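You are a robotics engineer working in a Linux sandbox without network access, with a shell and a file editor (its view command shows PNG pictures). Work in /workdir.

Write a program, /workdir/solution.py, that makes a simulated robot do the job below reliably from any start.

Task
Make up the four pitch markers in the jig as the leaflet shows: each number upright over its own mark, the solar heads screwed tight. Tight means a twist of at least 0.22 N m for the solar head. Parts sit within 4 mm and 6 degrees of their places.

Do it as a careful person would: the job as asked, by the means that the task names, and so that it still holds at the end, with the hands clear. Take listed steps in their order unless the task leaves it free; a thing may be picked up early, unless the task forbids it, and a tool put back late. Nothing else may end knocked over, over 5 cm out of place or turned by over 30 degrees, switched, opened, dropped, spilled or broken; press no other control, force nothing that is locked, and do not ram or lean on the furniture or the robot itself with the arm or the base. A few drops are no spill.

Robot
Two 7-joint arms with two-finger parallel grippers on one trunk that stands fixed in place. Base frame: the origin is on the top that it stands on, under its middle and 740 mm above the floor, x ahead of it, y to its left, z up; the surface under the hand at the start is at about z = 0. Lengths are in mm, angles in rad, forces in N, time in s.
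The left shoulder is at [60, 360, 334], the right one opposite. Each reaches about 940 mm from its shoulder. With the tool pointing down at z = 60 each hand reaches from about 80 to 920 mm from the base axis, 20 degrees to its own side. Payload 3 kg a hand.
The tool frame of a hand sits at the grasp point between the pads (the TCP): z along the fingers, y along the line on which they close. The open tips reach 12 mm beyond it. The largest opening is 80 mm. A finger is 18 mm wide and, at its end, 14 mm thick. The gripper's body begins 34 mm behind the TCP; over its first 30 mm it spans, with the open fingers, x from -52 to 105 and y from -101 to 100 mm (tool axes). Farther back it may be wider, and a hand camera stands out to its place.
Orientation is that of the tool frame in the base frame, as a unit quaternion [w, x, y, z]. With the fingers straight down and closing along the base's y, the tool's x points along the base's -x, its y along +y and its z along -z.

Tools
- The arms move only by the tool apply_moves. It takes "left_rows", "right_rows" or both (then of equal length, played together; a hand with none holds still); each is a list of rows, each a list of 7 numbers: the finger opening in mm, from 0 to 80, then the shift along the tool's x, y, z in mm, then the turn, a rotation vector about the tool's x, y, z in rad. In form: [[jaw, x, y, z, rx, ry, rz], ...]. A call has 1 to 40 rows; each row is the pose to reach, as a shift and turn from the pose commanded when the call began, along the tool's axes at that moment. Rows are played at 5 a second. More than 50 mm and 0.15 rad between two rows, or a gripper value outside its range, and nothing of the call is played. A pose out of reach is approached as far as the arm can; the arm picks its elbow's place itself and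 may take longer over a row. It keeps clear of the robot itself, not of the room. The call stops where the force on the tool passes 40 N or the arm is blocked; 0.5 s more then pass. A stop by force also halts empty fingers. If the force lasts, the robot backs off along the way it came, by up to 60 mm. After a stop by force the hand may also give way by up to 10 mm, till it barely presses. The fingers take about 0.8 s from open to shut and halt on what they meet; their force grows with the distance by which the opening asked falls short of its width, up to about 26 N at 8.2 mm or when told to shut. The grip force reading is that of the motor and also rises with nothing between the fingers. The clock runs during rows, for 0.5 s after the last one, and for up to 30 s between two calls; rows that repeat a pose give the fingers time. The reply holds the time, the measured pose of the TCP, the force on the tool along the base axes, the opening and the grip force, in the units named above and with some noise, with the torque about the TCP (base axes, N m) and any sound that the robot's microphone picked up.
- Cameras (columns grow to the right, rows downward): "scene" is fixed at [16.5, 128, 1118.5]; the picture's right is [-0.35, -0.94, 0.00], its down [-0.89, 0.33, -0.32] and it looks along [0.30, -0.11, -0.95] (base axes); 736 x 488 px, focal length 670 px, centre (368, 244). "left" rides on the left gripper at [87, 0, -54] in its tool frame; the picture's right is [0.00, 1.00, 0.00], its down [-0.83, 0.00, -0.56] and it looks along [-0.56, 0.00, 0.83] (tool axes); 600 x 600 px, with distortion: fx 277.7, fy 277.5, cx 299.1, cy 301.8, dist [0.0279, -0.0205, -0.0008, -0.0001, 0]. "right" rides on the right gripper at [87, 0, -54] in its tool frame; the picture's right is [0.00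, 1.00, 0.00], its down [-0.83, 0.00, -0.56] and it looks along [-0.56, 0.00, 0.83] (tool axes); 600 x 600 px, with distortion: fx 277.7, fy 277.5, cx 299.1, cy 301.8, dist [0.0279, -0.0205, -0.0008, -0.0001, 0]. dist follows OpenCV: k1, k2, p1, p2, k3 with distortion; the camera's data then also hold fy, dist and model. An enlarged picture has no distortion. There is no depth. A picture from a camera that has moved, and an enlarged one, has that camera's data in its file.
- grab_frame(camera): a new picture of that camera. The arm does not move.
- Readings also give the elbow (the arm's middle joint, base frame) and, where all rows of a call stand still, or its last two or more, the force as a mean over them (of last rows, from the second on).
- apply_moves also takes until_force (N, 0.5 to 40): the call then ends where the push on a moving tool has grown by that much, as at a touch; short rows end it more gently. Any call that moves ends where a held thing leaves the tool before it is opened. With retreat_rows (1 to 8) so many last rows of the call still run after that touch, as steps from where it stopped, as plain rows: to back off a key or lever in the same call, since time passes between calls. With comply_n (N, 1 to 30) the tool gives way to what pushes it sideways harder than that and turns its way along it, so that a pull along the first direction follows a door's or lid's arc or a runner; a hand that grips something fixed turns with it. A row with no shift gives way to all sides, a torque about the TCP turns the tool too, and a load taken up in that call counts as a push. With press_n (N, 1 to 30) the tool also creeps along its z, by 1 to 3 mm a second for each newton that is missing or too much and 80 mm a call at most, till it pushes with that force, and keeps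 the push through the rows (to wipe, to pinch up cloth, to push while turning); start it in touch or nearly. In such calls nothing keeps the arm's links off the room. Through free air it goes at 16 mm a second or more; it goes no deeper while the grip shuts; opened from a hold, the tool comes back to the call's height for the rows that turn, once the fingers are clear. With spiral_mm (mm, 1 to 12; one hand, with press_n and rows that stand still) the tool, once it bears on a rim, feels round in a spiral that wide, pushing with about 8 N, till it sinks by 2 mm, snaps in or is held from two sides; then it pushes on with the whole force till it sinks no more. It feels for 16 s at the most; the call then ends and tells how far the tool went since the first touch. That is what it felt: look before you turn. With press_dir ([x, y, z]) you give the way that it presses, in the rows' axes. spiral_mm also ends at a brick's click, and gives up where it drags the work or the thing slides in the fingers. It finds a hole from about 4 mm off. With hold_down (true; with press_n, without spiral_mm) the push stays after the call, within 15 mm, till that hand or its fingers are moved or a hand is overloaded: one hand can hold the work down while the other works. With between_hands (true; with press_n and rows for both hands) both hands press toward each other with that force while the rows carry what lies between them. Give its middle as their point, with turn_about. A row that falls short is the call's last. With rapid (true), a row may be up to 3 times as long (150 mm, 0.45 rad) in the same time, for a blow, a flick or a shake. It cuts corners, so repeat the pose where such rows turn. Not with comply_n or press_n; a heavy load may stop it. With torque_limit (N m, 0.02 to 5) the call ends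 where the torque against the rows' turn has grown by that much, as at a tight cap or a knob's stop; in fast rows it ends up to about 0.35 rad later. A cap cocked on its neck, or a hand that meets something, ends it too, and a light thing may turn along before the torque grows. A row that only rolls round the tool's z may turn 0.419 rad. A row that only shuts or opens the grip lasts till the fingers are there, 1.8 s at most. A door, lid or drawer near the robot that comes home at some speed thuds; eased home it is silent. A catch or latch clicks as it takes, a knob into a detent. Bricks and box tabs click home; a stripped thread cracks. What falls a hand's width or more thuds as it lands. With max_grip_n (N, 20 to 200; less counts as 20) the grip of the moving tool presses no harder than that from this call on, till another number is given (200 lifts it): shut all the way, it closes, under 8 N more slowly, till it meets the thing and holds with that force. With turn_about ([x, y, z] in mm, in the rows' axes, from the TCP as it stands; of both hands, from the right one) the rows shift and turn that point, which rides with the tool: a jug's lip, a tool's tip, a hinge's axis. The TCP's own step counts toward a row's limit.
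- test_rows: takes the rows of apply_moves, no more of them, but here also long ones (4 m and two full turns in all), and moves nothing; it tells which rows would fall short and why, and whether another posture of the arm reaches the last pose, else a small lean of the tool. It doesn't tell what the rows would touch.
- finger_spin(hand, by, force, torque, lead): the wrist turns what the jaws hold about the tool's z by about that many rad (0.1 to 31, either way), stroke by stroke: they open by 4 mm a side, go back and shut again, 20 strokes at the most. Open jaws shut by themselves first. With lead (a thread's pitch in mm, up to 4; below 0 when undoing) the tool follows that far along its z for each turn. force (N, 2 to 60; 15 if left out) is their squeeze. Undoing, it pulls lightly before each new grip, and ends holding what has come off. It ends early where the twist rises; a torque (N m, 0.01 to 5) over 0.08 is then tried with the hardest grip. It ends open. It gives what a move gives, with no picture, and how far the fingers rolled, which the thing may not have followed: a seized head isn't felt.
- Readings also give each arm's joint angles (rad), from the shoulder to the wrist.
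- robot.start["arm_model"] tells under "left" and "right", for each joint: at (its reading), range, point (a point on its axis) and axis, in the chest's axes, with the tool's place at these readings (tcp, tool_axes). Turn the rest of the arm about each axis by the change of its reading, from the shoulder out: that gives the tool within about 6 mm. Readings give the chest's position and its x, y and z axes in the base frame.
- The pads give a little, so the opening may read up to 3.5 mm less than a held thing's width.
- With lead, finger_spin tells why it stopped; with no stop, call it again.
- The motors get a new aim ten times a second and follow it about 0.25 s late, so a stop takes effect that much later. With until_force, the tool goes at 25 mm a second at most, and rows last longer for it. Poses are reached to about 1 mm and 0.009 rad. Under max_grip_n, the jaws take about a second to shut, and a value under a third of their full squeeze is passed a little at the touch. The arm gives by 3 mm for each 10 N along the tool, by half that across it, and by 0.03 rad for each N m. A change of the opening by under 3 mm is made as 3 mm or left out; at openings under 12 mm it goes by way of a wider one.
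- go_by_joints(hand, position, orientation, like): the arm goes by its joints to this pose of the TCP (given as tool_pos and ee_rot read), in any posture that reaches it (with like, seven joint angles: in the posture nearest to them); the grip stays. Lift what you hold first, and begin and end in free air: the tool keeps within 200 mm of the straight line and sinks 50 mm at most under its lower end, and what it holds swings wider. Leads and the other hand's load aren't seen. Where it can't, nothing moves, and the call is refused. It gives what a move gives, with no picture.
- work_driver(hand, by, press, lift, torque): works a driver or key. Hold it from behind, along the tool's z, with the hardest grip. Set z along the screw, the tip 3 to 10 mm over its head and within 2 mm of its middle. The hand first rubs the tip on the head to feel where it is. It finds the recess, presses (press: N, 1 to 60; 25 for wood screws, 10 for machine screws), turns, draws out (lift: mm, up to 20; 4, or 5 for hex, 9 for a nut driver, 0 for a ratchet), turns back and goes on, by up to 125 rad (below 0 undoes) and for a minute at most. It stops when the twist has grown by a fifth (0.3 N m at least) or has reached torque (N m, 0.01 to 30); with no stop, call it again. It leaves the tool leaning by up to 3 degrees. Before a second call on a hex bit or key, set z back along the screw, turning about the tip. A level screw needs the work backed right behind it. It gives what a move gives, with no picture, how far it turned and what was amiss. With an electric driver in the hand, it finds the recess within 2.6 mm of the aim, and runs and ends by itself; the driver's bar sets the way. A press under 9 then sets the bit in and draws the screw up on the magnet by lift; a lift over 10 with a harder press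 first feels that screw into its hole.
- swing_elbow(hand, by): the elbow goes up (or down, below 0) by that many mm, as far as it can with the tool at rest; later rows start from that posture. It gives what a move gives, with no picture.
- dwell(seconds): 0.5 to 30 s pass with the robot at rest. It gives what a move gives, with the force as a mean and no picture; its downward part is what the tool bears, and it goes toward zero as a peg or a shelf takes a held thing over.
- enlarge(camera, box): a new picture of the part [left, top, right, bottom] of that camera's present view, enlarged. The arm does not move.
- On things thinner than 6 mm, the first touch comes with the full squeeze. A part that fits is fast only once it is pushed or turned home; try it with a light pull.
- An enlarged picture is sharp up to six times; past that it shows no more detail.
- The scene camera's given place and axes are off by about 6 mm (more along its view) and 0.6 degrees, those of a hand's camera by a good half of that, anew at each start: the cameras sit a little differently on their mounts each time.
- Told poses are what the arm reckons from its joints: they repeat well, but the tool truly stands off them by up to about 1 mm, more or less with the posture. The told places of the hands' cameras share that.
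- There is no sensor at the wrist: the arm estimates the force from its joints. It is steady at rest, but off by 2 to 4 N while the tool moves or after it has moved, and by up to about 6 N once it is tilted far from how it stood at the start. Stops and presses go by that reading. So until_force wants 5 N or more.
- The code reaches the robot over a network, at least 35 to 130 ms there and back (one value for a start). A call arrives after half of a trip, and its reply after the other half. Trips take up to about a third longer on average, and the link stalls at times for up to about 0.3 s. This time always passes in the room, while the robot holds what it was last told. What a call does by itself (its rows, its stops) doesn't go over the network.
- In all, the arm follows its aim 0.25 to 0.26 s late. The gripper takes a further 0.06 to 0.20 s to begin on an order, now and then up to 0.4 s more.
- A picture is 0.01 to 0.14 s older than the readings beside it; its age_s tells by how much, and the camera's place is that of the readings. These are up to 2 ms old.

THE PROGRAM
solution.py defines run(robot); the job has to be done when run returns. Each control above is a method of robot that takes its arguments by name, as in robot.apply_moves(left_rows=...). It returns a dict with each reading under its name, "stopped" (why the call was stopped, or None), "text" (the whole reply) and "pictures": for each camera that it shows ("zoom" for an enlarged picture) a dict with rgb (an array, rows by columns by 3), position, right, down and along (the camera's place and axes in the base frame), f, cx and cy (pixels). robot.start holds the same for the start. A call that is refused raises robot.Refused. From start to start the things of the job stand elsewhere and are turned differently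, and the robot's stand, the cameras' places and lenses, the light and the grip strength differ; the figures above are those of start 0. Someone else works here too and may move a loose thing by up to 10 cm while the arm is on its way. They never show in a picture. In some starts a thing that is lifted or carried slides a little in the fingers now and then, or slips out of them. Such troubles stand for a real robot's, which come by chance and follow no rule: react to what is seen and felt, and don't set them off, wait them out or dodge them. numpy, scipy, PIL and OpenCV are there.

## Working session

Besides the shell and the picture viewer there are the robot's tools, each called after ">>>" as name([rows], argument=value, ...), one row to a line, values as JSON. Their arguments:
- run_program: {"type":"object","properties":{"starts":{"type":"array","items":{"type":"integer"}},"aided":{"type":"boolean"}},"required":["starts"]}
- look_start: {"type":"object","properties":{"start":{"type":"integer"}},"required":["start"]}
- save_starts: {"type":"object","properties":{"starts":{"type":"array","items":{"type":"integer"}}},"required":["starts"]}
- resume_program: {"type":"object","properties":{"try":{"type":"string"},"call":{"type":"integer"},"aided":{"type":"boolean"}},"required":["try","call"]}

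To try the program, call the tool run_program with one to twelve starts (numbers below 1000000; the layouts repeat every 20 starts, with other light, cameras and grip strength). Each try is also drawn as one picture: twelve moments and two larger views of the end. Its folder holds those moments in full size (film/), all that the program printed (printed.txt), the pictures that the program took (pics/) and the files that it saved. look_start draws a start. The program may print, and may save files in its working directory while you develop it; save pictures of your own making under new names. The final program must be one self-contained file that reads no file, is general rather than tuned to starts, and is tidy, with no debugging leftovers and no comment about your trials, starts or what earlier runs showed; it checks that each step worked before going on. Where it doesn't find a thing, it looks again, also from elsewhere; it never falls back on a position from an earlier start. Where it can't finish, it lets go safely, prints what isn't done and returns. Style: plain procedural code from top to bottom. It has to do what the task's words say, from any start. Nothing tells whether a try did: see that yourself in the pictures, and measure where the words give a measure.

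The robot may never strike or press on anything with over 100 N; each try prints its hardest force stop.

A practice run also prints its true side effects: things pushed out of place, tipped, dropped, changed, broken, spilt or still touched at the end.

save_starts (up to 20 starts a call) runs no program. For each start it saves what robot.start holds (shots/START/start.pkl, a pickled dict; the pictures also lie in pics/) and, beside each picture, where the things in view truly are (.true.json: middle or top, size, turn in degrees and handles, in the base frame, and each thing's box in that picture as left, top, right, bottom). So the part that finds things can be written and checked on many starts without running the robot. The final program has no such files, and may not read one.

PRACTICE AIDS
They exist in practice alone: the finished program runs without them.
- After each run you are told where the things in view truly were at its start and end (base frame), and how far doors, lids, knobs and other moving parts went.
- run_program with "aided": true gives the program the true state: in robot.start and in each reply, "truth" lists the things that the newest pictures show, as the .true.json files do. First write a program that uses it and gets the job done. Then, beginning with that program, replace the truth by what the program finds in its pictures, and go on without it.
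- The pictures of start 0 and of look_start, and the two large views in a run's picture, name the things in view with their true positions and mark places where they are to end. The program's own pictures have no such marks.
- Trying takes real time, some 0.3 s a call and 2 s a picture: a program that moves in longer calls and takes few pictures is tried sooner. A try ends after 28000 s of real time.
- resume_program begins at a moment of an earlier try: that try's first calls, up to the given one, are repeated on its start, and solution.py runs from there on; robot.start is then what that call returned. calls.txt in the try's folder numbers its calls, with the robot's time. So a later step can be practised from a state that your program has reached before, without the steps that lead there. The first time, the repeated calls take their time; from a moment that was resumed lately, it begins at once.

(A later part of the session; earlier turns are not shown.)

>>> run_program(starts=[0], aided=true)

```text
start 0: the program ran to its end; ended at 7 s after 13 calls; force stops 0; side effects: none; picture: runs/002_start0/film.png
truly, at the start (base frame, mm): marker stake middle [377.0, 381.0, 28.0], turned -53.0 degrees; green number sleeve middle [532.0, 0.0, 25.0], turned 60.0 degrees; marker lens middle [323.0, -391.0, 14.0], turned -91.0 degrees; marker stake middle [407.0, 341.0, 28.0], turned -53.0 degrees; blue number sleeve middle [293.0, -103.0, 25.0], turned -79.0 degrees; marker lens middle [468.0, -73.0, 14.0], turned 126.0 degrees; marker stake middle [437.0, 301.0, 28.0], turned -53.0 degrees; red number sleeve middle [322.0, -519.0, 25.0], turned 80.0 degrees; marker lens middle [229.0, -315.0, 14.0], turned -81.0 degrees; marker stake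 middle [468.0, 261.0, 28.0], turned -53.0 degrees; yellow number sleeve middle [155.0, 221.0, 25.0], turned -131.0 degrees; marker lens middle [573.0, -239.0, 14.0], turned 72.0 degrees; solar head middle [276.0, -199.0, 9.0], turned 90.0 degrees; solar head middle [452.0, -211.0, 9.0], turned -128.0 degrees; solar head middle [428.0, -326.0, 9.0], turned 99.0 degrees; solar head middle [514.0, -392.0, 9.0], turned 24.0 degrees
truly, at the end (base frame, mm): marker stake middle [377.0, 381.0, 28.0], turned -53.0 degrees; green number sleeve middle [532.0, 0.0, 25.0], turned 60.0 degrees; marker stake middle [407.0, 341.0, 28.0], turned -53.0 degrees; blue number sleeve middle [293.0, -103.0, 25.0], turned -79.0 degrees; marker lens middle [468.0, -73.0, 14.0], turned 126.0 degrees; marker stake middle [437.0, 301.0, 28.0], turned -53.0 degrees; red number sleeve middle [322.0, -519.0, 25.0], turned 80.0 degrees; marker lens middle [229.0, -315.0, 14.0], turned -81.0 degrees; marker stake middle [468.0, 261.0, 28.0], turned -53.0 degrees; yellow number sleeve middle [155.0, 221.0, 25.0], turned -131.0 degrees; marker lens middle [573.0, -239.0, 14.0], turned 72.0 degrees; solar head middle [276.0, -199.0, 9.0], turned 90.0 degrees; solar head middle [452.0, -211.0, 9.0], turned -128.0 degrees; solar head middle [428.0, -326.0, 9.0], turned 99.0 degrees; solar head middle [514.0, -392.0, 9.0], turned 24.0 degrees; stake cradle middle [422.0, 320.0, 14.0], turned -53.0 degrees
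0.0, 29.9, 260.3]
right_ee_rot: [0.174, -0.001, 0.985, -0.001]
right_wrist_force: [0.1, 1.2, 0.1]
right_torque: [-0.23, -0.16, -0.11]
right_gripper_width: 80.0
right_grip_force: 0.0
right_joint angles: [0.581, 0.188, 0.136, 2.101, -0.436, 0.632, 1.035]
right_elbow: [169.9, -274.1, 628.8]
right joints allow a turn about the tool's z of: [1.047, -4.712]
chest position: [-0.1, 0.1, 334.0]
chest axes: [[1.0, 0.0001, 0.0], [-0.0001, 1.0, 0.0], [0.0, 0.0, 1.0]]
dict_keys(['stopped', 'text', 'time_s', 'left_tool_pos', 'left_ee_rot', 'left_wrist_force', 'left_torque', 'left_gripper_width', 'left_grip_force', 'left_joint angles', 'left_elbow', 'right_tool_pos', 'right_ee_rot', 'right_wrist_force', 'right_torque', 'right_gripper_width', 'right_grip_force', 'right_joint angles', 'right_elbow', "right joints allow a turn about the tool's z of", 'chest position', 'chest axes', 'truth', 'pictures']) dict_keys([])
taken
dict_keys(['stopped', 'text', 'taken', 'truth', 'pictures'])
3.55 times; it has an f, cx and cy of its own {'position': array([440.3,  30.5, 280.4]), 'right': array([-0.0015,  1.    , -0.0014]), 'down': array([0.5844, 0.002 , 0.8115]), 'along': array([ 8.115e-01,  4.000e-04, -5.844e-01]), 'f': 986.6, 'cx': 596.5, 'cy': 535.4, 'age_s': 0.034, 'rgb': (600, 600, 3)}
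3.55 times; it has an f, cx and cy of its own {'position': array([440.3,  30.5, 280.4]), 'right': array([-0.0015,  1.    , -0.0014]), 'down': array([0.5844, 0.002 , 0.8115]), 'along': array([ 8.115e-01,  4.000e-04, -5.845e-01]), 'f': 986.6, 'cx': -3.1, 'cy': 535.4, 'age_s': 0.018, 'rgb': (600, 600, 3)}
3.55 times; it has an f, cx and cy of its own {'position': array([440.3,  30.5, 280.4]), 'right': array([-0.0014,  1.    , -0.0014]), 'down': array([0.5845, 0.002 , 0.8114]), 'along': array([ 8.114e-01,  4.000e-04, -5.845e-01]), 'f': 984.6, 'cx': 595.8, 'cy': 41.7, 'age_s': 0.025, 'rgb': (600, 600, 3)}
3.55 times; it has an f, cx and cy of its own {'position': array([440.3,  30.5, 280.4]), 'right': array([-0.0014,  1.    , -0.0014]), 'down': array([0.5845, 0.002 , 0.8114]), 'along': array([ 8.114e-01,  3.000e-04, -5.845e-01]), 'f': 984.6, 'cx': -2.3, 'cy': 41.7, 'age_s': 0.033, 'rgb': (600, 600, 3)}
1.78 times; it has an f, cx and cy of its own {'position': array([440.3,  30.5, 280.4]), 'right': array([-0.0014,  1.    , -0.0015]), 'down': array([0.5845, 0.002 , 0.8114]), 'along': array([ 8.114e-01,  3.000e-04, -5.845e-01]), 'f': 493.4, 'cx': 298.3, 'cy': 302.6, 'age_s': 0.04, 'rgb': (600, 600, 3)}
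```

```bash
cd /workdir; ls -R runs/002_start0; cat runs/002_start0/calls.txt; cd runs/002_start0/pics; python3 -c "
import cv2,numpy as np,glob
f=sorted(glob.glob('*zoom*.png')); print(f)
i=[cv2.imread(x) for x in f]
m=np.vstack([np.hstack(i[:2]),np.hstack(i[2:4])])[::-1,::-1]
cv2.imwrite('/workdir/v/a.png',m)
cv2.imwrite('/workdir/v/b.png',np.hstack(i[5:7])[::-1,::-1])
"
```

```text
runs/002_start0:
calls.txt
film
film.png
pics
printed.txt
solution.py

runs/002_start0/film:
00_0s.png
01_0s.png
02_0s.png
03_5s.png
04_5s.png
05_5s.png
06_5s.png
07_5s.png
08_5s.png
09_7s.png
10_7s.png
11_7s.png

runs/002_start0/pics:
000_left.json
000_left.png
000_right.json
000_right.png
000_scene.json
000_scene.png
002_right.json
002_right.png
003_zoom.json
003_zoom.png
004_zoom.json
004_zoom.png
005_zoom.json
005_zoom.png
006_zoom.json
006_zoom.png
007_zoom.json
007_zoom.png
009_left.json
009_left.png
010_zoom.json
010_zoom.png
013_right.json
013_right.png
014_zoom.json
014_zoom.png
1 1.7 s apply_moves
2 2.0 s grab_frame
3 2.1 s enlarge
4 2.3 s enlarge
5 2.4 s enlarge
6 2.5 s enlarge
7 2.7 s enlarge
8 4.7 s apply_moves
9 4.9 s grab_frame
10 5.0 s enlarge
11 7.1 s apply_moves
12 7.2 s grab_frame
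13 7.3 s enlarge
['003_zoom.png', '004_zoom.png', '005_zoom.png', '006_zoom.png', '007_zoom.png', '010_zoom.png', '014_zoom.png']
```

View /workdir/v/a.png

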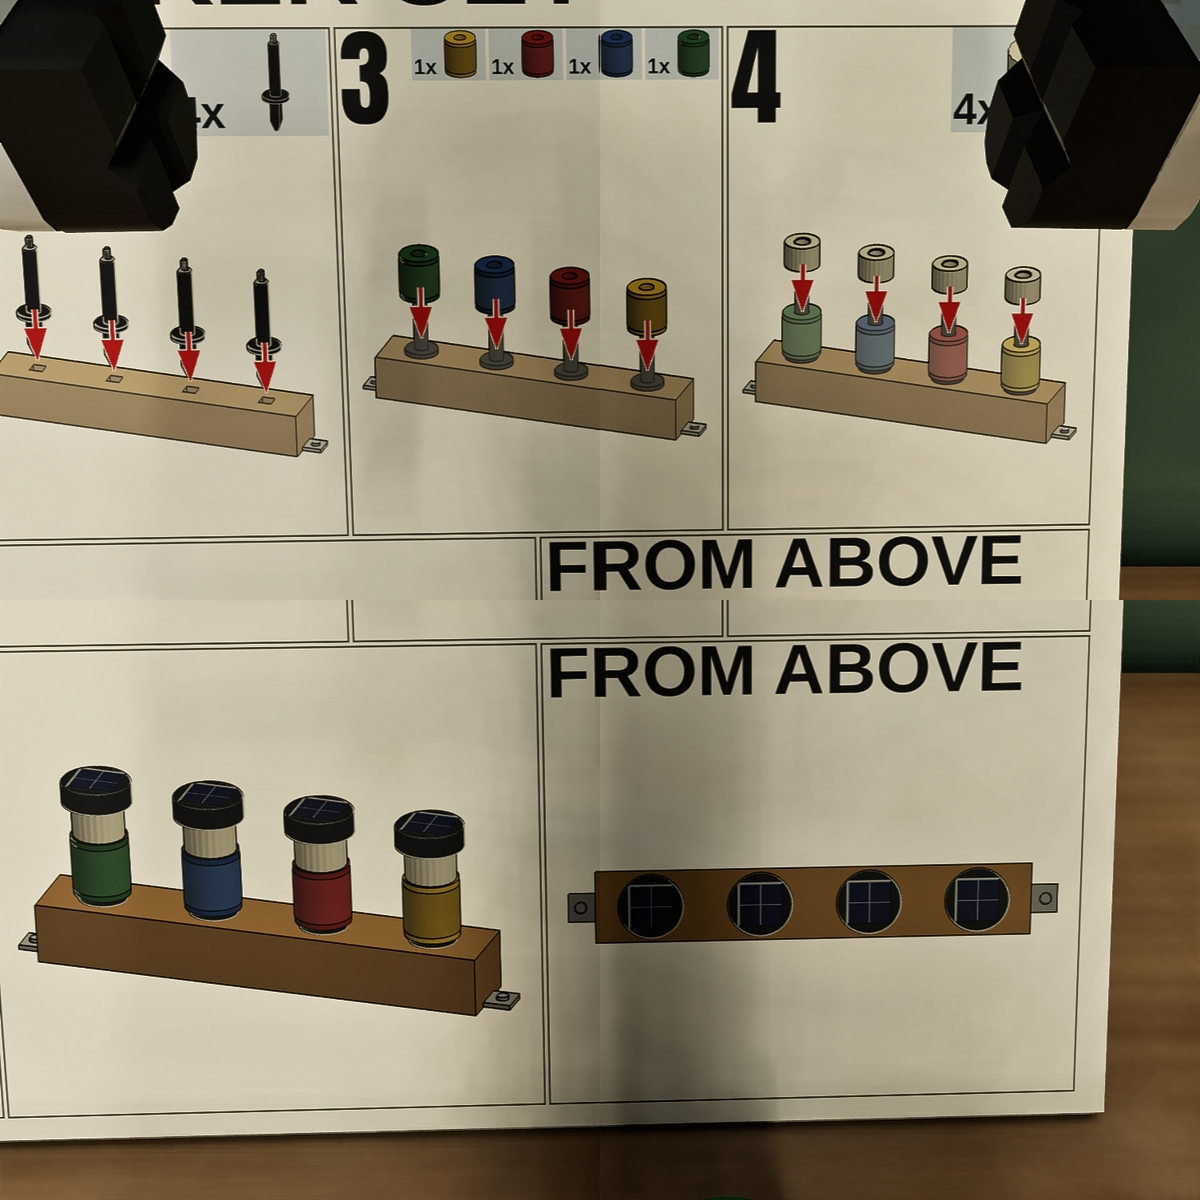

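View /workdir/v/b.png

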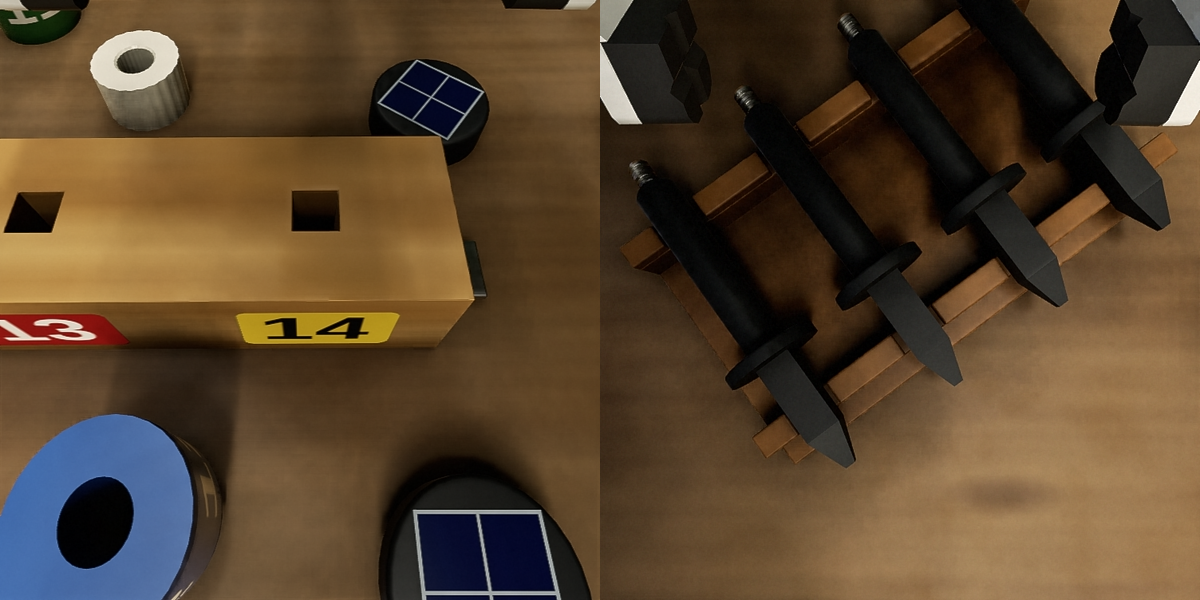

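View /workdir/runs/002_start0/film.png

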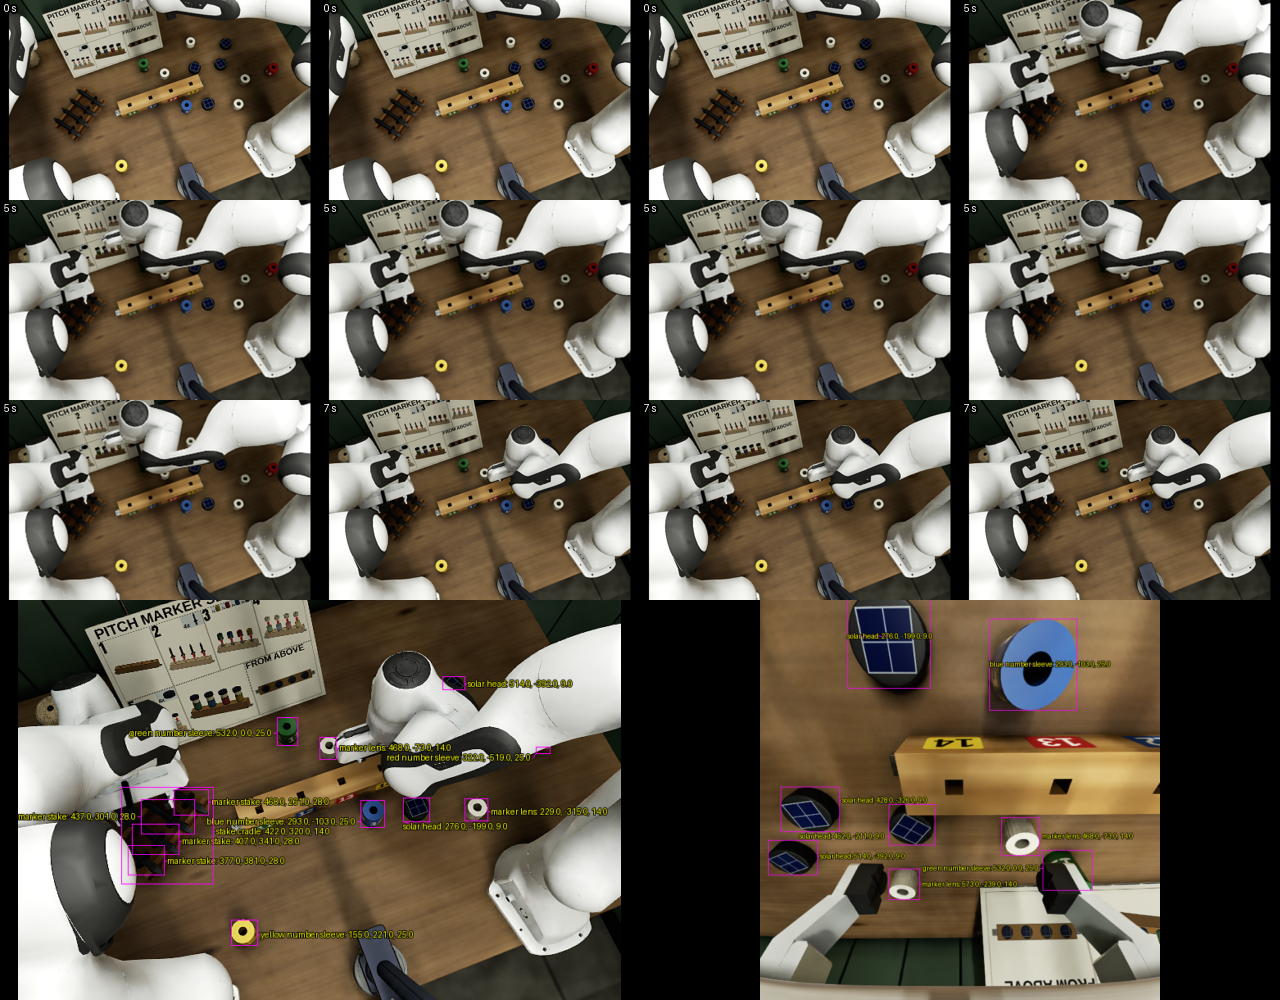

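```bash
cd /workdir; cat > lib0.py <<'E'
import numpy as np, cv2, pickle
from scipy.spatial.transform import Rotation as Rot
S={}
def note(r):
    if 'left_tool_pos' in r: S['r']=r
    if 'truth' in r: S['truth']=r['truth']
    if r.get('stopped'): print('STOPPED',r['stopped'])
    return r
def pose(h):
    r=S['r'];q=r[h+'_ee_rot']; return np.array(r[h+'_tool_pos']),Rot.from_quat([q[1],q[2],q[3],q[0]]).as_matrix()
JAW={'left':80,'right':80}
def move(h,p,R=None,jaw=None,step=45,**kw):
    if jaw is not None: JAW[h]=jaw
    p0,R0=pose(h)
    if R is None: R=R0
    d=R0.T@(np.array(p)-p0); w=Rot.from_matrix(R0.T@R).as_rotvec()
    n=int(max(np.linalg.norm(d)/step,np.linalg.norm(w)/0.14))+1
    rows=[[JAW[h],*(d*k/n),*(w*k/n)] for k in range(1,n+1)]
    if not kw: rows.append(rows[-1])
    return note(S['robot'].apply_moves(**{h+'_rows':[[float(x) for x in q] for q in rows]},**kw))
def grip(h,jaw,n=1,**kw):
    JAW[h]=jaw
    return note(S['robot'].apply_moves(**{h+'_rows':[[jaw,0,0,0,0,0,0]]*n},**kw))
D=np.diag([-1.,1,-1])
def ori(yaw=0,tilt=0):
    return Rot.from_euler('z',yaw,degrees=True).as_matrix()@Rot.from_euler('y',tilt,degrees=True).as_matrix()@D
def pic(h,box=None):
    r=note(S['robot'].grab_frame(camera=h) if box is None else S['robot'].enlarge(camera=h,box=box))
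    return r['pictures'][h if box is None else 'zoom']
def brief(h,tag=''):
    r=S['r']; print(tag,r['time_s'],r[h+'_tool_pos'],r[h+'_ee_rot'],'F',r[h+'_wrist_force'],'T',r[h+'_torque'],'w',r[h+'_gripper_width'],r[h+'_grip_force'], {k:v for k,v in r.items() if not k.startswith(('left','right','chest','time','text','truth','pictures')) and v})
E
cat lib0.py > solution.py; cat >> solution.py <<'E'
def run(robot):
    S['robot']=robot; note(robot.start)
    print(robot.start['truth'][:2])
    move('left',[400,450,300],ori(0))
    for z in (260,130):
        for yaw in ((-45,0,90,180) if z>200 else (180,90,0,-45)):
            move('right',[390,-40,z],ori(yaw)); brief('right'); pic('right')
    move('right',[390,-40,260],ori(0,34));pic('right')
    move('right',[390,-40,160],ori(0,-30));pic('right')
    move('right',[420,-250,300],ori(0))
    for yaw,t in ((37,34),(37,0),(127,0),(127,-20),(-53,0)):
        if yaw<0: move('left',[422,320,130],ori(37,0))
        move('left',[422,320,130],ori(yaw,t)); brief('left'); pic('left')
    move('left',[400,200,200],ori(0))
    move('right',[400,-150,200],ori(90,-56)); pic('right'); pic('right',[150,150,450,450])
    move('left',[400,200,200],ori(-90)); pic('right'); pic('right',[150,150,450,450])
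E
python3 -c "
import pickle,numpy as np
from scipy.spatial.transform import Rotation as Rot
for i in range(0,20,3):
    s=pickle.load(open(f'shots/{i}/start.pkl','rb'))
    for h in ('left','right'):
        q=s[h+'_ee_rot'];R=Rot.from_quat([*q[1:],q[0]]).as_matrix();c=s['pictures'][h]
        print(i,h,(R.T@(c['position']-s[h+'_tool_pos'])).round(1),(R.T@c['along']).round(3),c['f'],c['cx'],c['dist'])
"
```

```text
0 left [ 87.6  -0.5 -53.5] [-0.563  0.     0.827] 277.7 299.1 [ 0.0279 -0.0205 -0.0008 -0.0001  0.    ]
0 right [ 86.5   0.7 -53.2] [-0.562  0.     0.827] 277.7 299.1 [ 0.0279 -0.0205 -0.0008 -0.0001  0.    ]
3 left [ 87.3  -0.3 -53.5] [-0.563  0.     0.827] 277.7 299.1 [ 0.0279 -0.0205 -0.0008 -0.0001  0.    ]
3 right [ 86.6   0.6 -53.1] [-0.562 -0.     0.827] 277.7 299.1 [ 0.0279 -0.0205 -0.0008 -0.0001  0.    ]
6 left [ 87.4  -0.4 -53.8] [-0.563 -0.001  0.827] 277.7 299.1 [ 0.0279 -0.0205 -0.0008 -0.0001  0.    ]
6 right [ 86.7   0.9 -53.4] [-0.563 -0.     0.827] 277.7 299.1 [ 0.0279 -0.0205 -0.0008 -0.0001  0.    ]
9 left [ 87.3  -0.2 -53.7] [-0.562 -0.002  0.827] 277.7 299.1 [ 0.0279 -0.0205 -0.0008 -0.0001  0.    ]
9 right [ 86.7   0.8 -53.4] [-0.562 -0.001  0.827] 277.7 299.1 [ 0.0279 -0.0205 -0.0008 -0.0001  0.    ]
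12 left [ 87.5  -0.5 -53.7] [-0.562 -0.     0.827] 277.7 299.1 [ 0.0279 -0.0205 -0.0008 -0.0001  0.    ]
12 right [ 86.4   0.6 -53. ] [-0.563  0.001  0.827] 277.7 299.1 [ 0.0279 -0.0205 -0.0008 -0.0001  0.    ]
15 left [ 87.3  -0.4 -53.6] [-0.562  0.     0.827] 277.7 299.1 [ 0.0279 -0.0205 -0.0008 -0.0001  0.    ]
15 right [ 86.5   0.7 -53.4] [-0.563  0.     0.827] 277.7 299.1 [ 0.0279 -0.0205 -0.0008 -0.0001  0.    ]
18 left [ 87.8  -0.4 -53.4] [-0.563  0.001  0.827] 277.7 299.1 [ 0.0279 -0.0205 -0.0008 -0.0001  0.    ]
18 right [ 86.5   1.  -53.3] [-0.562  0.     0.827] 277.7 299.1 [ 0.0279 -0.0205 -0.0008 -0.0001  0.    ]
```

>>> run_program(starts=[0], aided=true)

```text
start 0: the program ran to its end; ended at 56 s after 40 calls; force stops 0; side effects: none; picture: runs/003_start0/film.png
truly, at the start (base frame, mm): marker stake middle [377.0, 381.0, 28.0], turned -53.0 degrees; green number sleeve middle [532.0, 0.0, 25.0], turned 60.0 degrees; marker lens middle [323.0, -391.0, 14.0], turned -91.0 degrees; marker stake middle [407.0, 341.0, 28.0], turned -53.0 degrees; blue number sleeve middle [293.0, -103.0, 25.0], turned -79.0 degrees; marker lens middle [468.0, -73.0, 14.0], turned 126.0 degrees; marker stake middle [437.0, 301.0, 28.0], turned -53.0 degrees; red number sleeve middle [322.0, -519.0, 25.0], turned 80.0 degrees; marker lens middle [229.0, -315.0, 14.0], turned -81.0 degrees; marker stake middle [468.0, 261.0, 28.0], turned -53.0 degrees; yellow number sleeve middle [155.0, 221.0, 25.0], turned -131.0 degrees; marker lens middle [573.0, -239.0, 14.0], turned 72.0 degrees; solar head middle [276.0, -199.0, 9.0], turned 90.0 degrees; solar head middle [452.0, -211.0, 9.0], turned -128.0 degrees; solar head middle [428.0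, -326.0, 9.0], turned 99.0 degrees; solar head middle [514.0, -392.0, 9.0], turned 24.0 degrees
truly, at the end (base frame, mm): marker stake middle [377.0, 381.0, 28.0], turned -53.0 degrees; green number sleeve middle [532.0, 0.0, 25.0], turned 60.0 degrees; marker lens middle [323.0, -391.0, 14.0], turned -91.0 degrees; marker stake middle [407.0, 341.0, 28.0], turned -53.0 degrees; blue number sleeve middle [293.0, -103.0, 25.0], turned -79.0 degrees; marker lens middle [468.0, -73.0, 14.0], turned 126.0 degrees; marker stake middle [437.0, 301.0, 28.0], turned -53.0 degrees; red number sleeve middle [322.0, -519.0, 25.0], turned 80.0 degrees; marker lens middle [229.0, -315.0, 14.0], turned -81.0 degrees; marker stake middle [468.0, 261.0, 28.0], turned -53.0 degrees; yellow number sleeve middle [155.0, 221.0, 25.0], turned -131.0 degrees; marker lens middle [573.0, -239.0, 14.0], turned 72.0 degrees; solar head middle [276.0, -199.0, 9.0], turned 90.0 degrees; solar head middle [452.0, -211.0, 9.0], turned -128.0 degrees; solar head middle [514.0, -392.0, 9.0], turned 24.0 degrees; stake cradle middle [422.0, 320.0, 14.0], turned -53.0 degrees
[{'name': 'marker stake', 'centre': [377.0, 381.0, 28.0], 'size': [38.0, 38.0, 142.0], 'yaw': -53.0, 'tilt': 90, 'foot_top_z': [9.0, 47.0]}, {'name': 'green number sleeve', 'centre': [532.0, 0.0, 25.0], 'size': [44.0, 44.0, 50.0], 'yaw': 60.0, 'tilt': 0, 'foot_top_z': [0.0, 50.0]}]
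 4.0 [389.8, -40.3, 260.4] [-0.001, 0.383, 0.924, -0.001] F [-0.1, 0.8, -1.4] T [-0.09, -0.03, -0.12] w 80.0 0.1 {}
 6.2 [389.8, -39.5, 259.9] [-0.001, -0.001, 1.0, 0.0] F [-0.9, 0.8, -0.7] T [-0.06, -0.12, -0.1] w 80.0 0.0 {}
 9.5 [390.7, -40.0, 259.6] [0.004, -0.707, 0.707, 0.0] F [-0.2, 1.6, -0.5] T [-0.27, -0.07, -0.1] w 80.0 0.0 {}
 12.9 [390.3, -39.9, 259.8] [0.001, 1.0, -0.002, -0.001] F [0.4, -0.1, -0.5] T [-0.07, 0.24, -0.03] w 80.0 0.0 {}
 14.5 [389.0, -40.8, 130.1] [0.001, 1.0, 0.002, 0.0] F [-0.4, 0.9, -0.4] T [-0.26, 0.02, 0.09] w 80.0 0.0 {}
 17.9 [390.2, -39.9, 129.9] [0.001, -0.706, 0.708, -0.001] F [-0.2, 0.6, -0.5] T [-0.3, 0.08, -0.15] w 80.0 0.1 {}
 21.3 [390.3, -39.8, 130.1] [-0.002, -0.001, 1.0, 0.002] F [0.0, 0.7, -0.9] T [-0.27, -0.02, -0.16] w 80.0 0.0 {}
 23.5 [389.9, -39.8, 129.8] [0.002, 0.383, 0.924, -0.003] F [0.6, 0.4, -1.2] T [-0.16, 0.11, -0.12] w 80.0 0.0 {}
 32.9 [422.1, 320.3, 130.0] [-0.278, -0.304, 0.906, -0.093] F [-0.3, 0.3, 0.3] T [-0.09, -0.02, 0.18] w 80.0 0.2 {}
 34.8 [422.2, 320.4, 130.4] [0.003, -0.318, 0.948, 0.0] F [1.2, -0.4, 1.0] T [-0.11, -0.05, 0.03] w 80.0 0.0 {}
 38.4 [422.5, 320.2, 129.7] [0.001, 0.894, -0.448, 0.0] F [-0.5, -0.4, 0.6] T [-0.03, -0.24, -0.08] w 80.0 0.1 {}
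 40.1 [421.3, 319.6, 130.5] [-0.076, 0.882, -0.438, -0.157] F [-0.6, -0.4, 1.4] T [-0.18, -0.29, -0.27] w 80.0 0.2 {}
 46.7 [422.1, 319.8, 129.6] [0.001, 0.446, 0.895, 0.002] F [0.9, 0.3, 0.3] T [-0.1, 0.01, 0.02] w 80.0 0.0 {}
```

```bash
cd /workdir; cat > mont.py <<'E'
import sys,cv2,numpy as np
def mont(ims,cols,size=None,labels=None):
    ims=[cv2.imread(i) if isinstance(i,str) else i.copy() for i in ims]
    if size: ims=[cv2.resize(i,(size,int(size*i.shape[0]/i.shape[1])),interpolation=cv2.INTER_AREA) for i in ims]
    H=max(i.shape[0] for i in ims);W=max(i.shape[1] for i in ims)
    rows=-(-len(ims)//cols); out=np.zeros((rows*H,cols*W,3),np.uint8)
    for k,i in enumerate(ims):
        if i.ndim==2: i=cv2.cvtColor(i,cv2.COLOR_GRAY2BGR)
        if labels: cv2.putText(i,str(labels[k]),(3,14),0,0.45,(0,255,255),1)
        out[k//cols*H:k//cols*H+i.shape[0],k%cols*W:k%cols*W+i.shape[1]]=i
    return out
if __name__=='__main__':
    cols,size=int(sys.argv[1]),int(sys.argv[2]); f=sys.argv[3:]
    cv2.imwrite('/workdir/v/a.png',mont(f,cols,size,[x.split('/')[-1][:-4] for x in f]))
E
ls runs/003_start0/pics/*.png; python3 mont.py 5 300 $(ls runs/003_start0/pics/*.png | grep -v 000_)
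```

```text
runs/003_start0/pics/000_left.png
runs/003_start0/pics/000_right.png
runs/003_start0/pics/000_scene.png
runs/003_start0/pics/003_right.png
runs/003_start0/pics/006_right.png
runs/003_start0/pics/008_right.png
runs/003_start0/pics/011_right.png
runs/003_start0/pics/013_right.png
runs/003_start0/pics/015_right.png
runs/003_start0/pics/018_right.png
runs/003_start0/pics/021_right.png
runs/003_start0/pics/023_right.png
runs/003_start0/pics/025_right.png
runs/003_start0/pics/029_left.png
runs/003_start0/pics/032_left.png
runs/003_start0/pics/034_left.png
runs/003_start0/pics/037_left.png
runs/003_start0/pics/041_left.png
runs/003_start0/pics/045_right.png
runs/003_start0/pics/046_zoom.png
runs/003_start0/pics/048_right.png
runs/003_start0/pics/049_zoom.png
```

View /workdir/v/a.png

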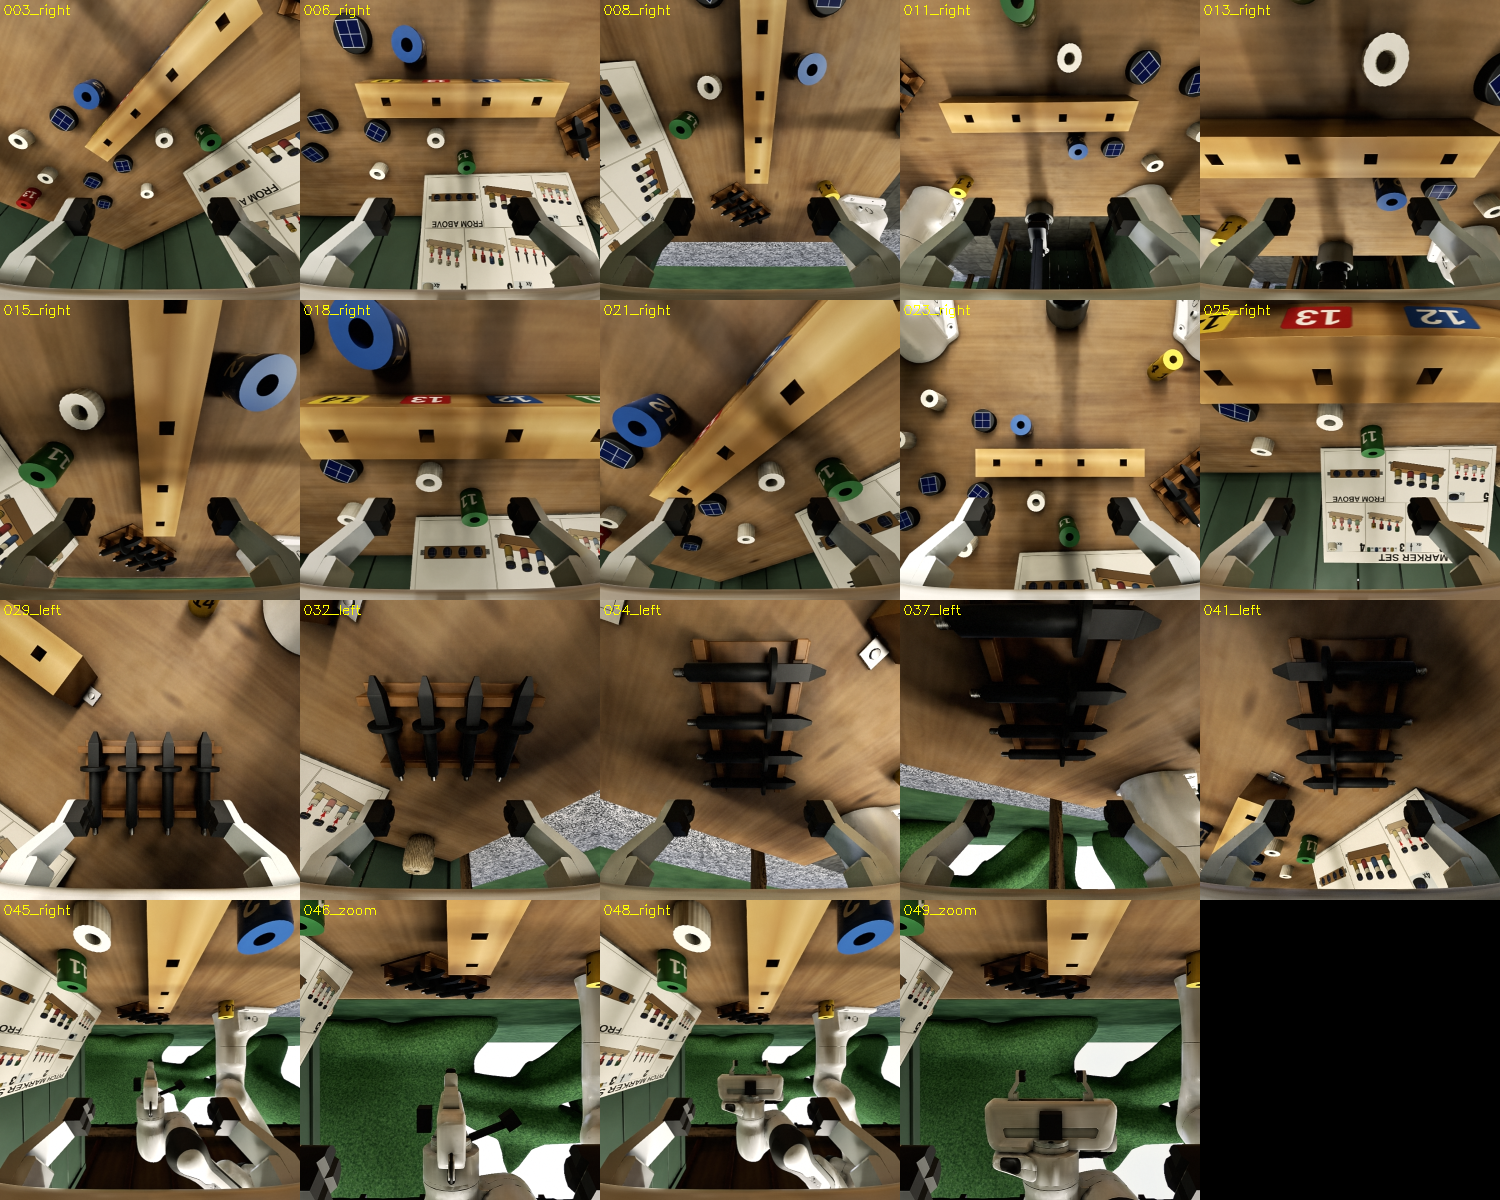

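```bash
cd /workdir; cat > cam.py <<'E'
import json,cv2,numpy as np
from scipy.spatial.transform import Rotation as Rot
def load(f):
    c=json.load(open(f[:-4]+'.json')); c['rgb']=cv2.imread(f)[...,::-1].copy()
    return c
def view(c,cal=np.zeros(6)):
    R=np.array([c['right'],c['down'],c['along']]).T
    R=Rot.from_matrix(R).as_matrix()
    return dict(rgb=c['rgb'],p=np.array(c['position'])+R@cal[:3],R=R@Rot.from_rotvec(cal[3:]).as_matrix(),f=np.array([c['f'],c.get('fy',c['f'])]),c=np.array([c['cx'],c['cy']]),dist=np.array(c.get('dist',np.zeros(5)),float))
def project(v,P):
    q=(np.asarray(P,float)-v['p'])@v['R']; x=q[...,0]/q[...,2]; y=q[...,1]/q[...,2]
    k1,k2,p1,p2,k3=v['dist']; r=x*x+y*y; g=1+k1*r+k2*r*r
    return np.stack([x*g+2*p1*x*y+p2*(r+2*x*x),y*g+p1*(r+2*y*y)+2*p2*x*y],-1)*v['f']+v['c']
def rect(v,o,a,b,ra,rb,s):
    A=np.arange(ra[0],ra[1],s);B=np.arange(rb[0],rb[1],s)
    P=np.array(o,float)+A[None,:,None]*np.array(a,float)+B[:,None,None]*np.array(b,float)
    u=project(v,P).astype(np.float32)
    return cv2.remap(v['rgb'],u[...,0],u[...,1],cv2.INTER_CUBIC)
def grid(im,ra,rb,s,step=10,gamma=1):
    im=(255*(im[...,::-1]/255.)**gamma).astype(np.uint8).copy(); o=im.copy()
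    for a in range(-(-ra[0]//step)*step,ra[1],step):
        x=int(round((a-ra[0])/s)); cv2.line(o,(x,0),(x,im.shape[0]),(0,255,255),1); 
        if a%(2*step)==0: cv2.putText(im,str(a),(x,10),0,0.35,(255,255,255));cv2.putText(o,str(a),(x,10),0,0.35,(255,255,255))
    for b in range(-(-rb[0]//step)*step,rb[1],step):
        y=int(round((b-rb[0])/s)); cv2.line(o,(0,y),(im.shape[1],y),(0,255,255),1)
        if b%(2*step)==0: cv2.putText(im,str(b),(0,y),0,0.35,(255,255,255));cv2.putText(o,str(b),(0,y),0,0.35,(255,255,255))
    return cv2.addWeighted(im,0.75,o,0.25,0)
E
python3 - <<'E'
from cam import *
from mont import mont
d='runs/003_start0/pics/'
v=view(load(d+'046_zoom.png'));ra=(-120,130);rb=(-200,30)
a=grid(rect(v,[400,200,200],[-1,0,0],[0,0,-1],ra,rb,0.4),ra,rb,0.4,gamma=0.6)
v=view(load(d+'049_zoom.png'))
b=grid(rect(v,[400,200,200],[1,0,0],[0,0,-1],ra,rb,0.4),ra,rb,0.4,gamma=0.6)
v=view(load('runs/002_start0/pics/010_zoom.png'));t=np.radians(37)
ra=(-110,110);rb=(-90,90)
c=grid(rect(v,[422,321,28],[-np.sin(t),np.cos(t),0],[np.cos(t),np.sin(t),0],ra,rb,0.25),ra,rb,0.25,gamma=0.5)
out=np.zeros((575+720,1250,3),np.uint8);out[:575]=np.hstack([a,b]);out[575:,:880]=c
cv2.imwrite('v/a.png',out)
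E
```

```text
(no output)
```

View /workdir/v/a.png

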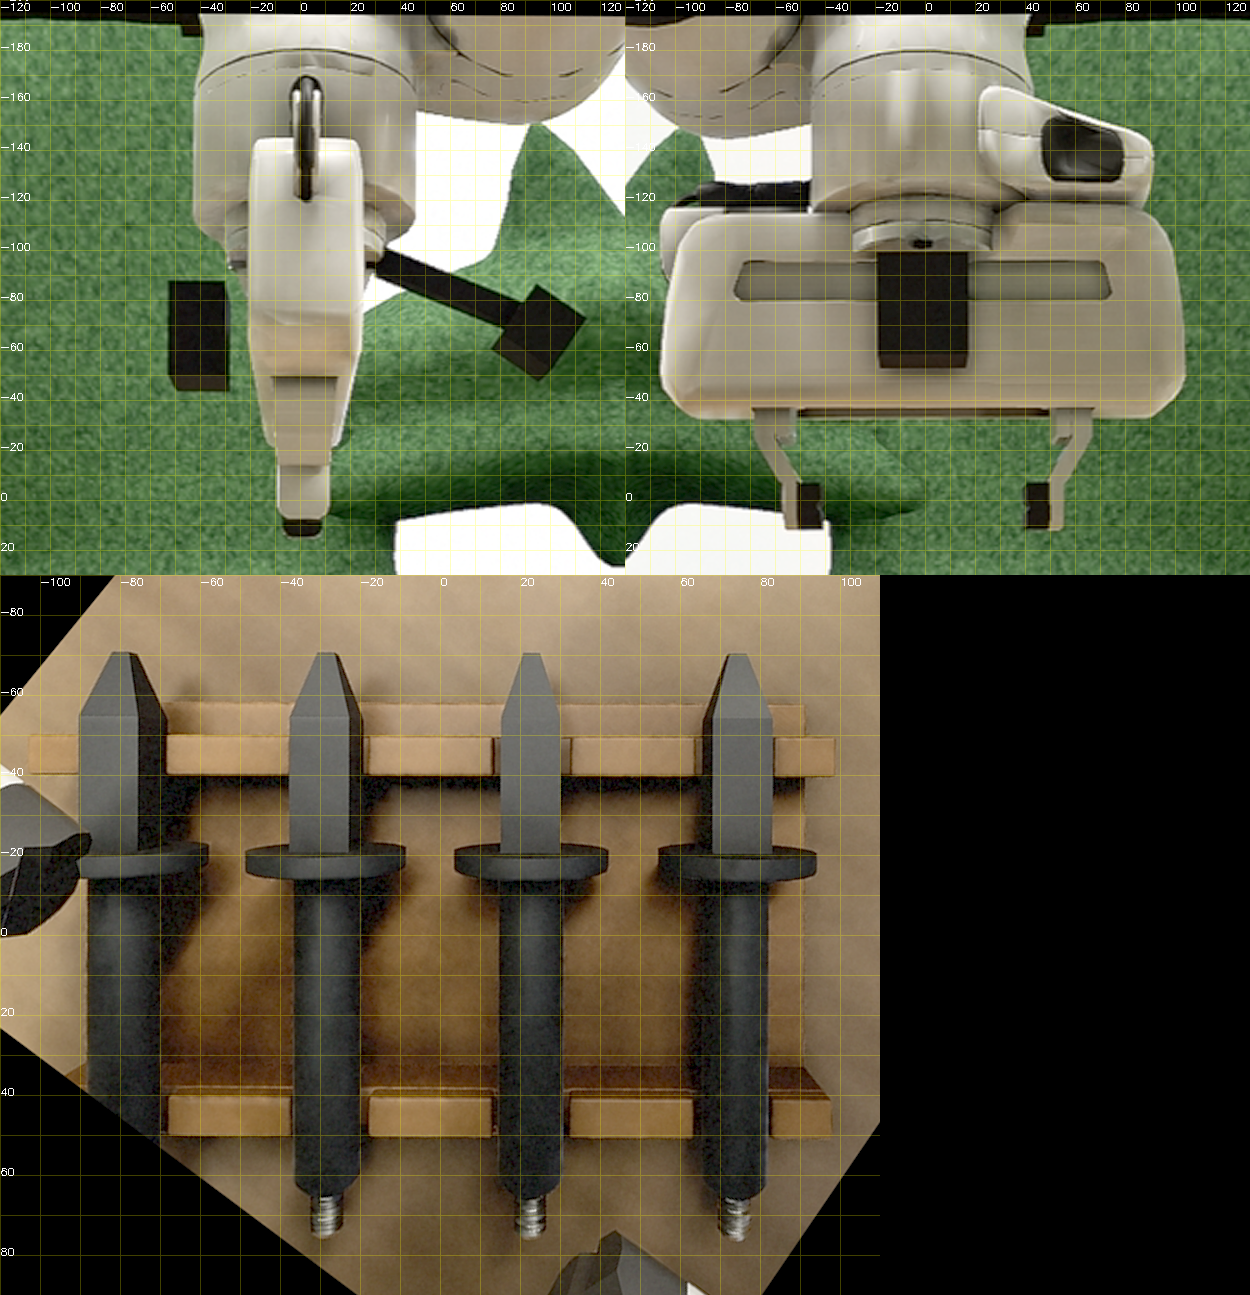

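```bash
cd /workdir; cat > ba0.py <<'E'
from cam import *
from mont import mont
from scipy.optimize import least_squares
from scipy.ndimage import map_coordinates, gaussian_filter1d
d='runs/003_start0/pics/'
C=[load(d+f'{n:03d}_right.png') for n in (3,6,8,11,13,15,18,21,23,25)]
def rectpts(cx,cy,a,b,na,nb):
    P=[];N=[]
    for s in(-1,1):
        for t in np.linspace(-.7,.7,nb): P.append([cx+s*a,cy+t*b]);N.append([s,0])
        for t in np.linspace(-.7,.7,na): P.append([cx+t*a,cy+s*b]);N.append([0,s])
    return np.array(P),np.array(N,float)
def model(x):
    X,Y,th,H,pitch,hole,W,L=x
    parts=[rectpts(0,(k-1.5)*pitch,hole/2,hole/2,5,5) for k in range(4)]
    p,n=rectpts(0,0,W/2,L/2,6,20);parts.append((p,-n))
    P=np.vstack([p for p,n in parts]);N=np.vstack([n for p,n in parts])
    R=np.array([[np.cos(th),-np.sin(th)],[np.sin(th),np.cos(th)]])
    P=P@R.T+[X,Y];N=N@R.T
    return np.c_[P,np.full(len(P),H)],np.c_[N,np.zeros(len(P))]
v=view(C[8])
def back(v,u,z):
    d=v['R']@np.r_[(np.array(u)-v['c'])/v['f'],1];return v['p']+d*(z-v['p'][2])/d[2]
a=back(v,[193,325],55);b=back(v,[446,325],55);print(a,b)
x=np.r_[(a+b)[:2]/2,0,55,90,16,60,360,np.zeros(6)]
for reach in (9,6,4,3,2):
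    obs=[]
    P,N=model(x[:8])
    for c in C:
        v=view(c,x[8:]);g=np.log(v['rgb'][...,0].astype(float)+30) if reach>4 else v['rgb'][...,0].astype(float)/100
        u=project(v,P);t=project(v,P+np.cross(N,[0,0,1]))-u;n=np.c_[-t[:,1],t[:,0]];n/=np.linalg.norm(n,axis=1)[:,None]
        n*=np.sign(((project(v,P+N)-u)*n).sum(1))[:,None]
        s=np.arange(-reach-1,reach+1.01,.125)
        q=u[:,None]+n[:,None]*s[None,:,None]
        pr=gaussian_filter1d(map_coordinates(g,[q[...,1],q[...,0]],order=1),5,order=1,axis=1)*8
        k=pr.argmax(1);ok=(pr.max(1)>0.15)&(u>12).all(1)&(u[:,0]<588)&(u[:,1]<390)&(((P-v['p'])@v['R'])[:,2]>30)
        obs.append((ok,(u+n*s[k][:,None])[ok],n[ok]))
    def res(x):
        P,N=model(x[:8]);return np.concatenate([((project(view(c,x[8:]),P[ok])-e)*n).sum(1) for c,(ok,e,n) in zip(C,obs)])
    r=least_squares(res,x,loss='cauchy',f_scale=reach/5,x_scale='jac');x=r.x;print(x[:11].round(2),np.degrees(x[11:]).round(2),np.median(abs(r.fun)))
i=0
for ok,e,n in obs:
    f=r.fun[i:i+len(e)];i+=len(e);print(len(e),np.median(abs(f)).round(2),np.linalg.lstsq(n[abs(f)<2],f[abs(f)<2],rcond=None)[0].round(2))
np.save('cal0r.npy',x[8:])
E
python3 ba0.py
```

```text
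[ 374.09324547 -153.17160422   55.        ] [373.69489553 118.91127268  55.        ]
[374.23 -19.25   0.    50.45  89.94  14.48  60.31 359.93  -1.61  -1.84
   5.75] [-0.42 -0.01  0.15] 0.23365849188715732
[374.25 -19.27   0.    50.38  89.99  14.55  60.23 360.11  -1.71  -1.93
   5.72] [-0.43  0.01  0.15] 0.24043361432229193
[374.25 -19.3    0.    50.52  89.95  15.    59.98 359.71  -1.69  -1.77
   5.74] [-0.41  0.    0.14] 0.15060886472944002
[374.26 -19.3    0.    50.52  89.95  15.    59.97 359.71  -1.68  -1.76
   5.74] [-0.4  -0.    0.14] 0.13079654700014767
[374.27 -19.31   0.    50.55  89.95  15.    59.95 359.7   -1.68  -1.69
   5.73] [-0.39 -0.    0.14] 0.13356455890146268
127 0.21 [ 0.  -0.1]
127 0.12 [ 0.13 -0.02]
126 0.14 [0.12 0.16]
132 0.13 [0.01 0.16]
122 0.14 [ 0.07 -0.22]
74 0.14 [-0.02  0.1 ]
96 0.18 [-0.17  0.14]
84 0.13 [0.07 0.02]
132 0.12 [-0.1  -0.03]
84 0.24 [-0.32 -0.05]
```

```bash
cd /workdir; cat lib0.py > solution.py; cat >> solution.py <<'E'
def tr(name,near):
    t=[t for t in S['truth'] if name in t['name']]
    t=min(t,key=lambda t:np.linalg.norm(np.array(t['centre'])-near)); print('   true',t); return t
def zoom(h): return pic(h,[160,180,440,460])
def run(robot):
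    S['robot']=robot; note(robot.start)
    move('right',[400,-400,300],ori(0))
    a=np.array([np.cos(np.radians(37)),np.sin(np.radians(37)),0])
    g=np.array([437.4,300.7,28])+20*a
    R=ori(37,42)
    move('left',g+[0,0,70],R,jaw=36); brief('left'); pic('left')
    move('left',g,R,step=15); move('left',g,R); brief('left')
    grip('left',0); brief('left','grip'); zoom('left'); tr('stake',g)
    move('left',g+[0,0,170],R,step=25); brief('left');zoom('left'); tr('stake',g+[0,0,170])
    R=ori(0,-48); hole=np.array([374.3,-19.3+45,50.5])
    move('left',hole+[0,0,140],R); brief('left')
    move('left',hole+[0,0,100],R); brief('left'); pic('left'); tr('stake',hole)
    r=move('left',hole+[0,0,37],R,step=5,until_force=8); print(r['text']); pic('left'); tr('stake',hole)
    grip('left',40)
    move('left',pose('left')[0]-R[:,2]*70,R); pic('left'); tr('stake',hole)
    move('left',[400,400,300],ori(0))
    R=ori(0)
    for name,p,gz,z0,z1 in (('blue',[293,-103],46,200,112),('lens',[323,-391],18,170,120),('head',[276,-199],14,165,150)):
        move('right',[*p,250],R,jaw=75)
        move('right',[*p,gz+60],R); pic('right')
        move('right',[*p,gz],R,step=20);move('right',[*p,gz],R); grip('right',0); brief('right','grip'); zoom('right')
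        move('right',[*p,230],R); move('right',[*hole[:2],230],R)
        move('right',[*hole[:2],z0],R); move('right',[*hole[:2],z0],R); brief('right'); zoom('right'); tr(name,hole+[0,0,150])
        r=move('right',[*hole[:2],z1],R,step=5,until_force=8); brief('right','down'); zoom('right'); tr(name,hole+[0,0,100])
        if name=='head':
            for k in range(2):
                r=note(robot.finger_spin(hand='right',by=31,lead=1.25,torque=0.3)); print(r['text']); zoom('right'); tr(name,hole+[0,0,100])
        grip('right',70); move('right',[*hole[:2],200],R); zoom('right'); tr(name,hole+[0,0,100])
        move('right',[*hole[:2],250],R)
E
```

```text
(no output)
```

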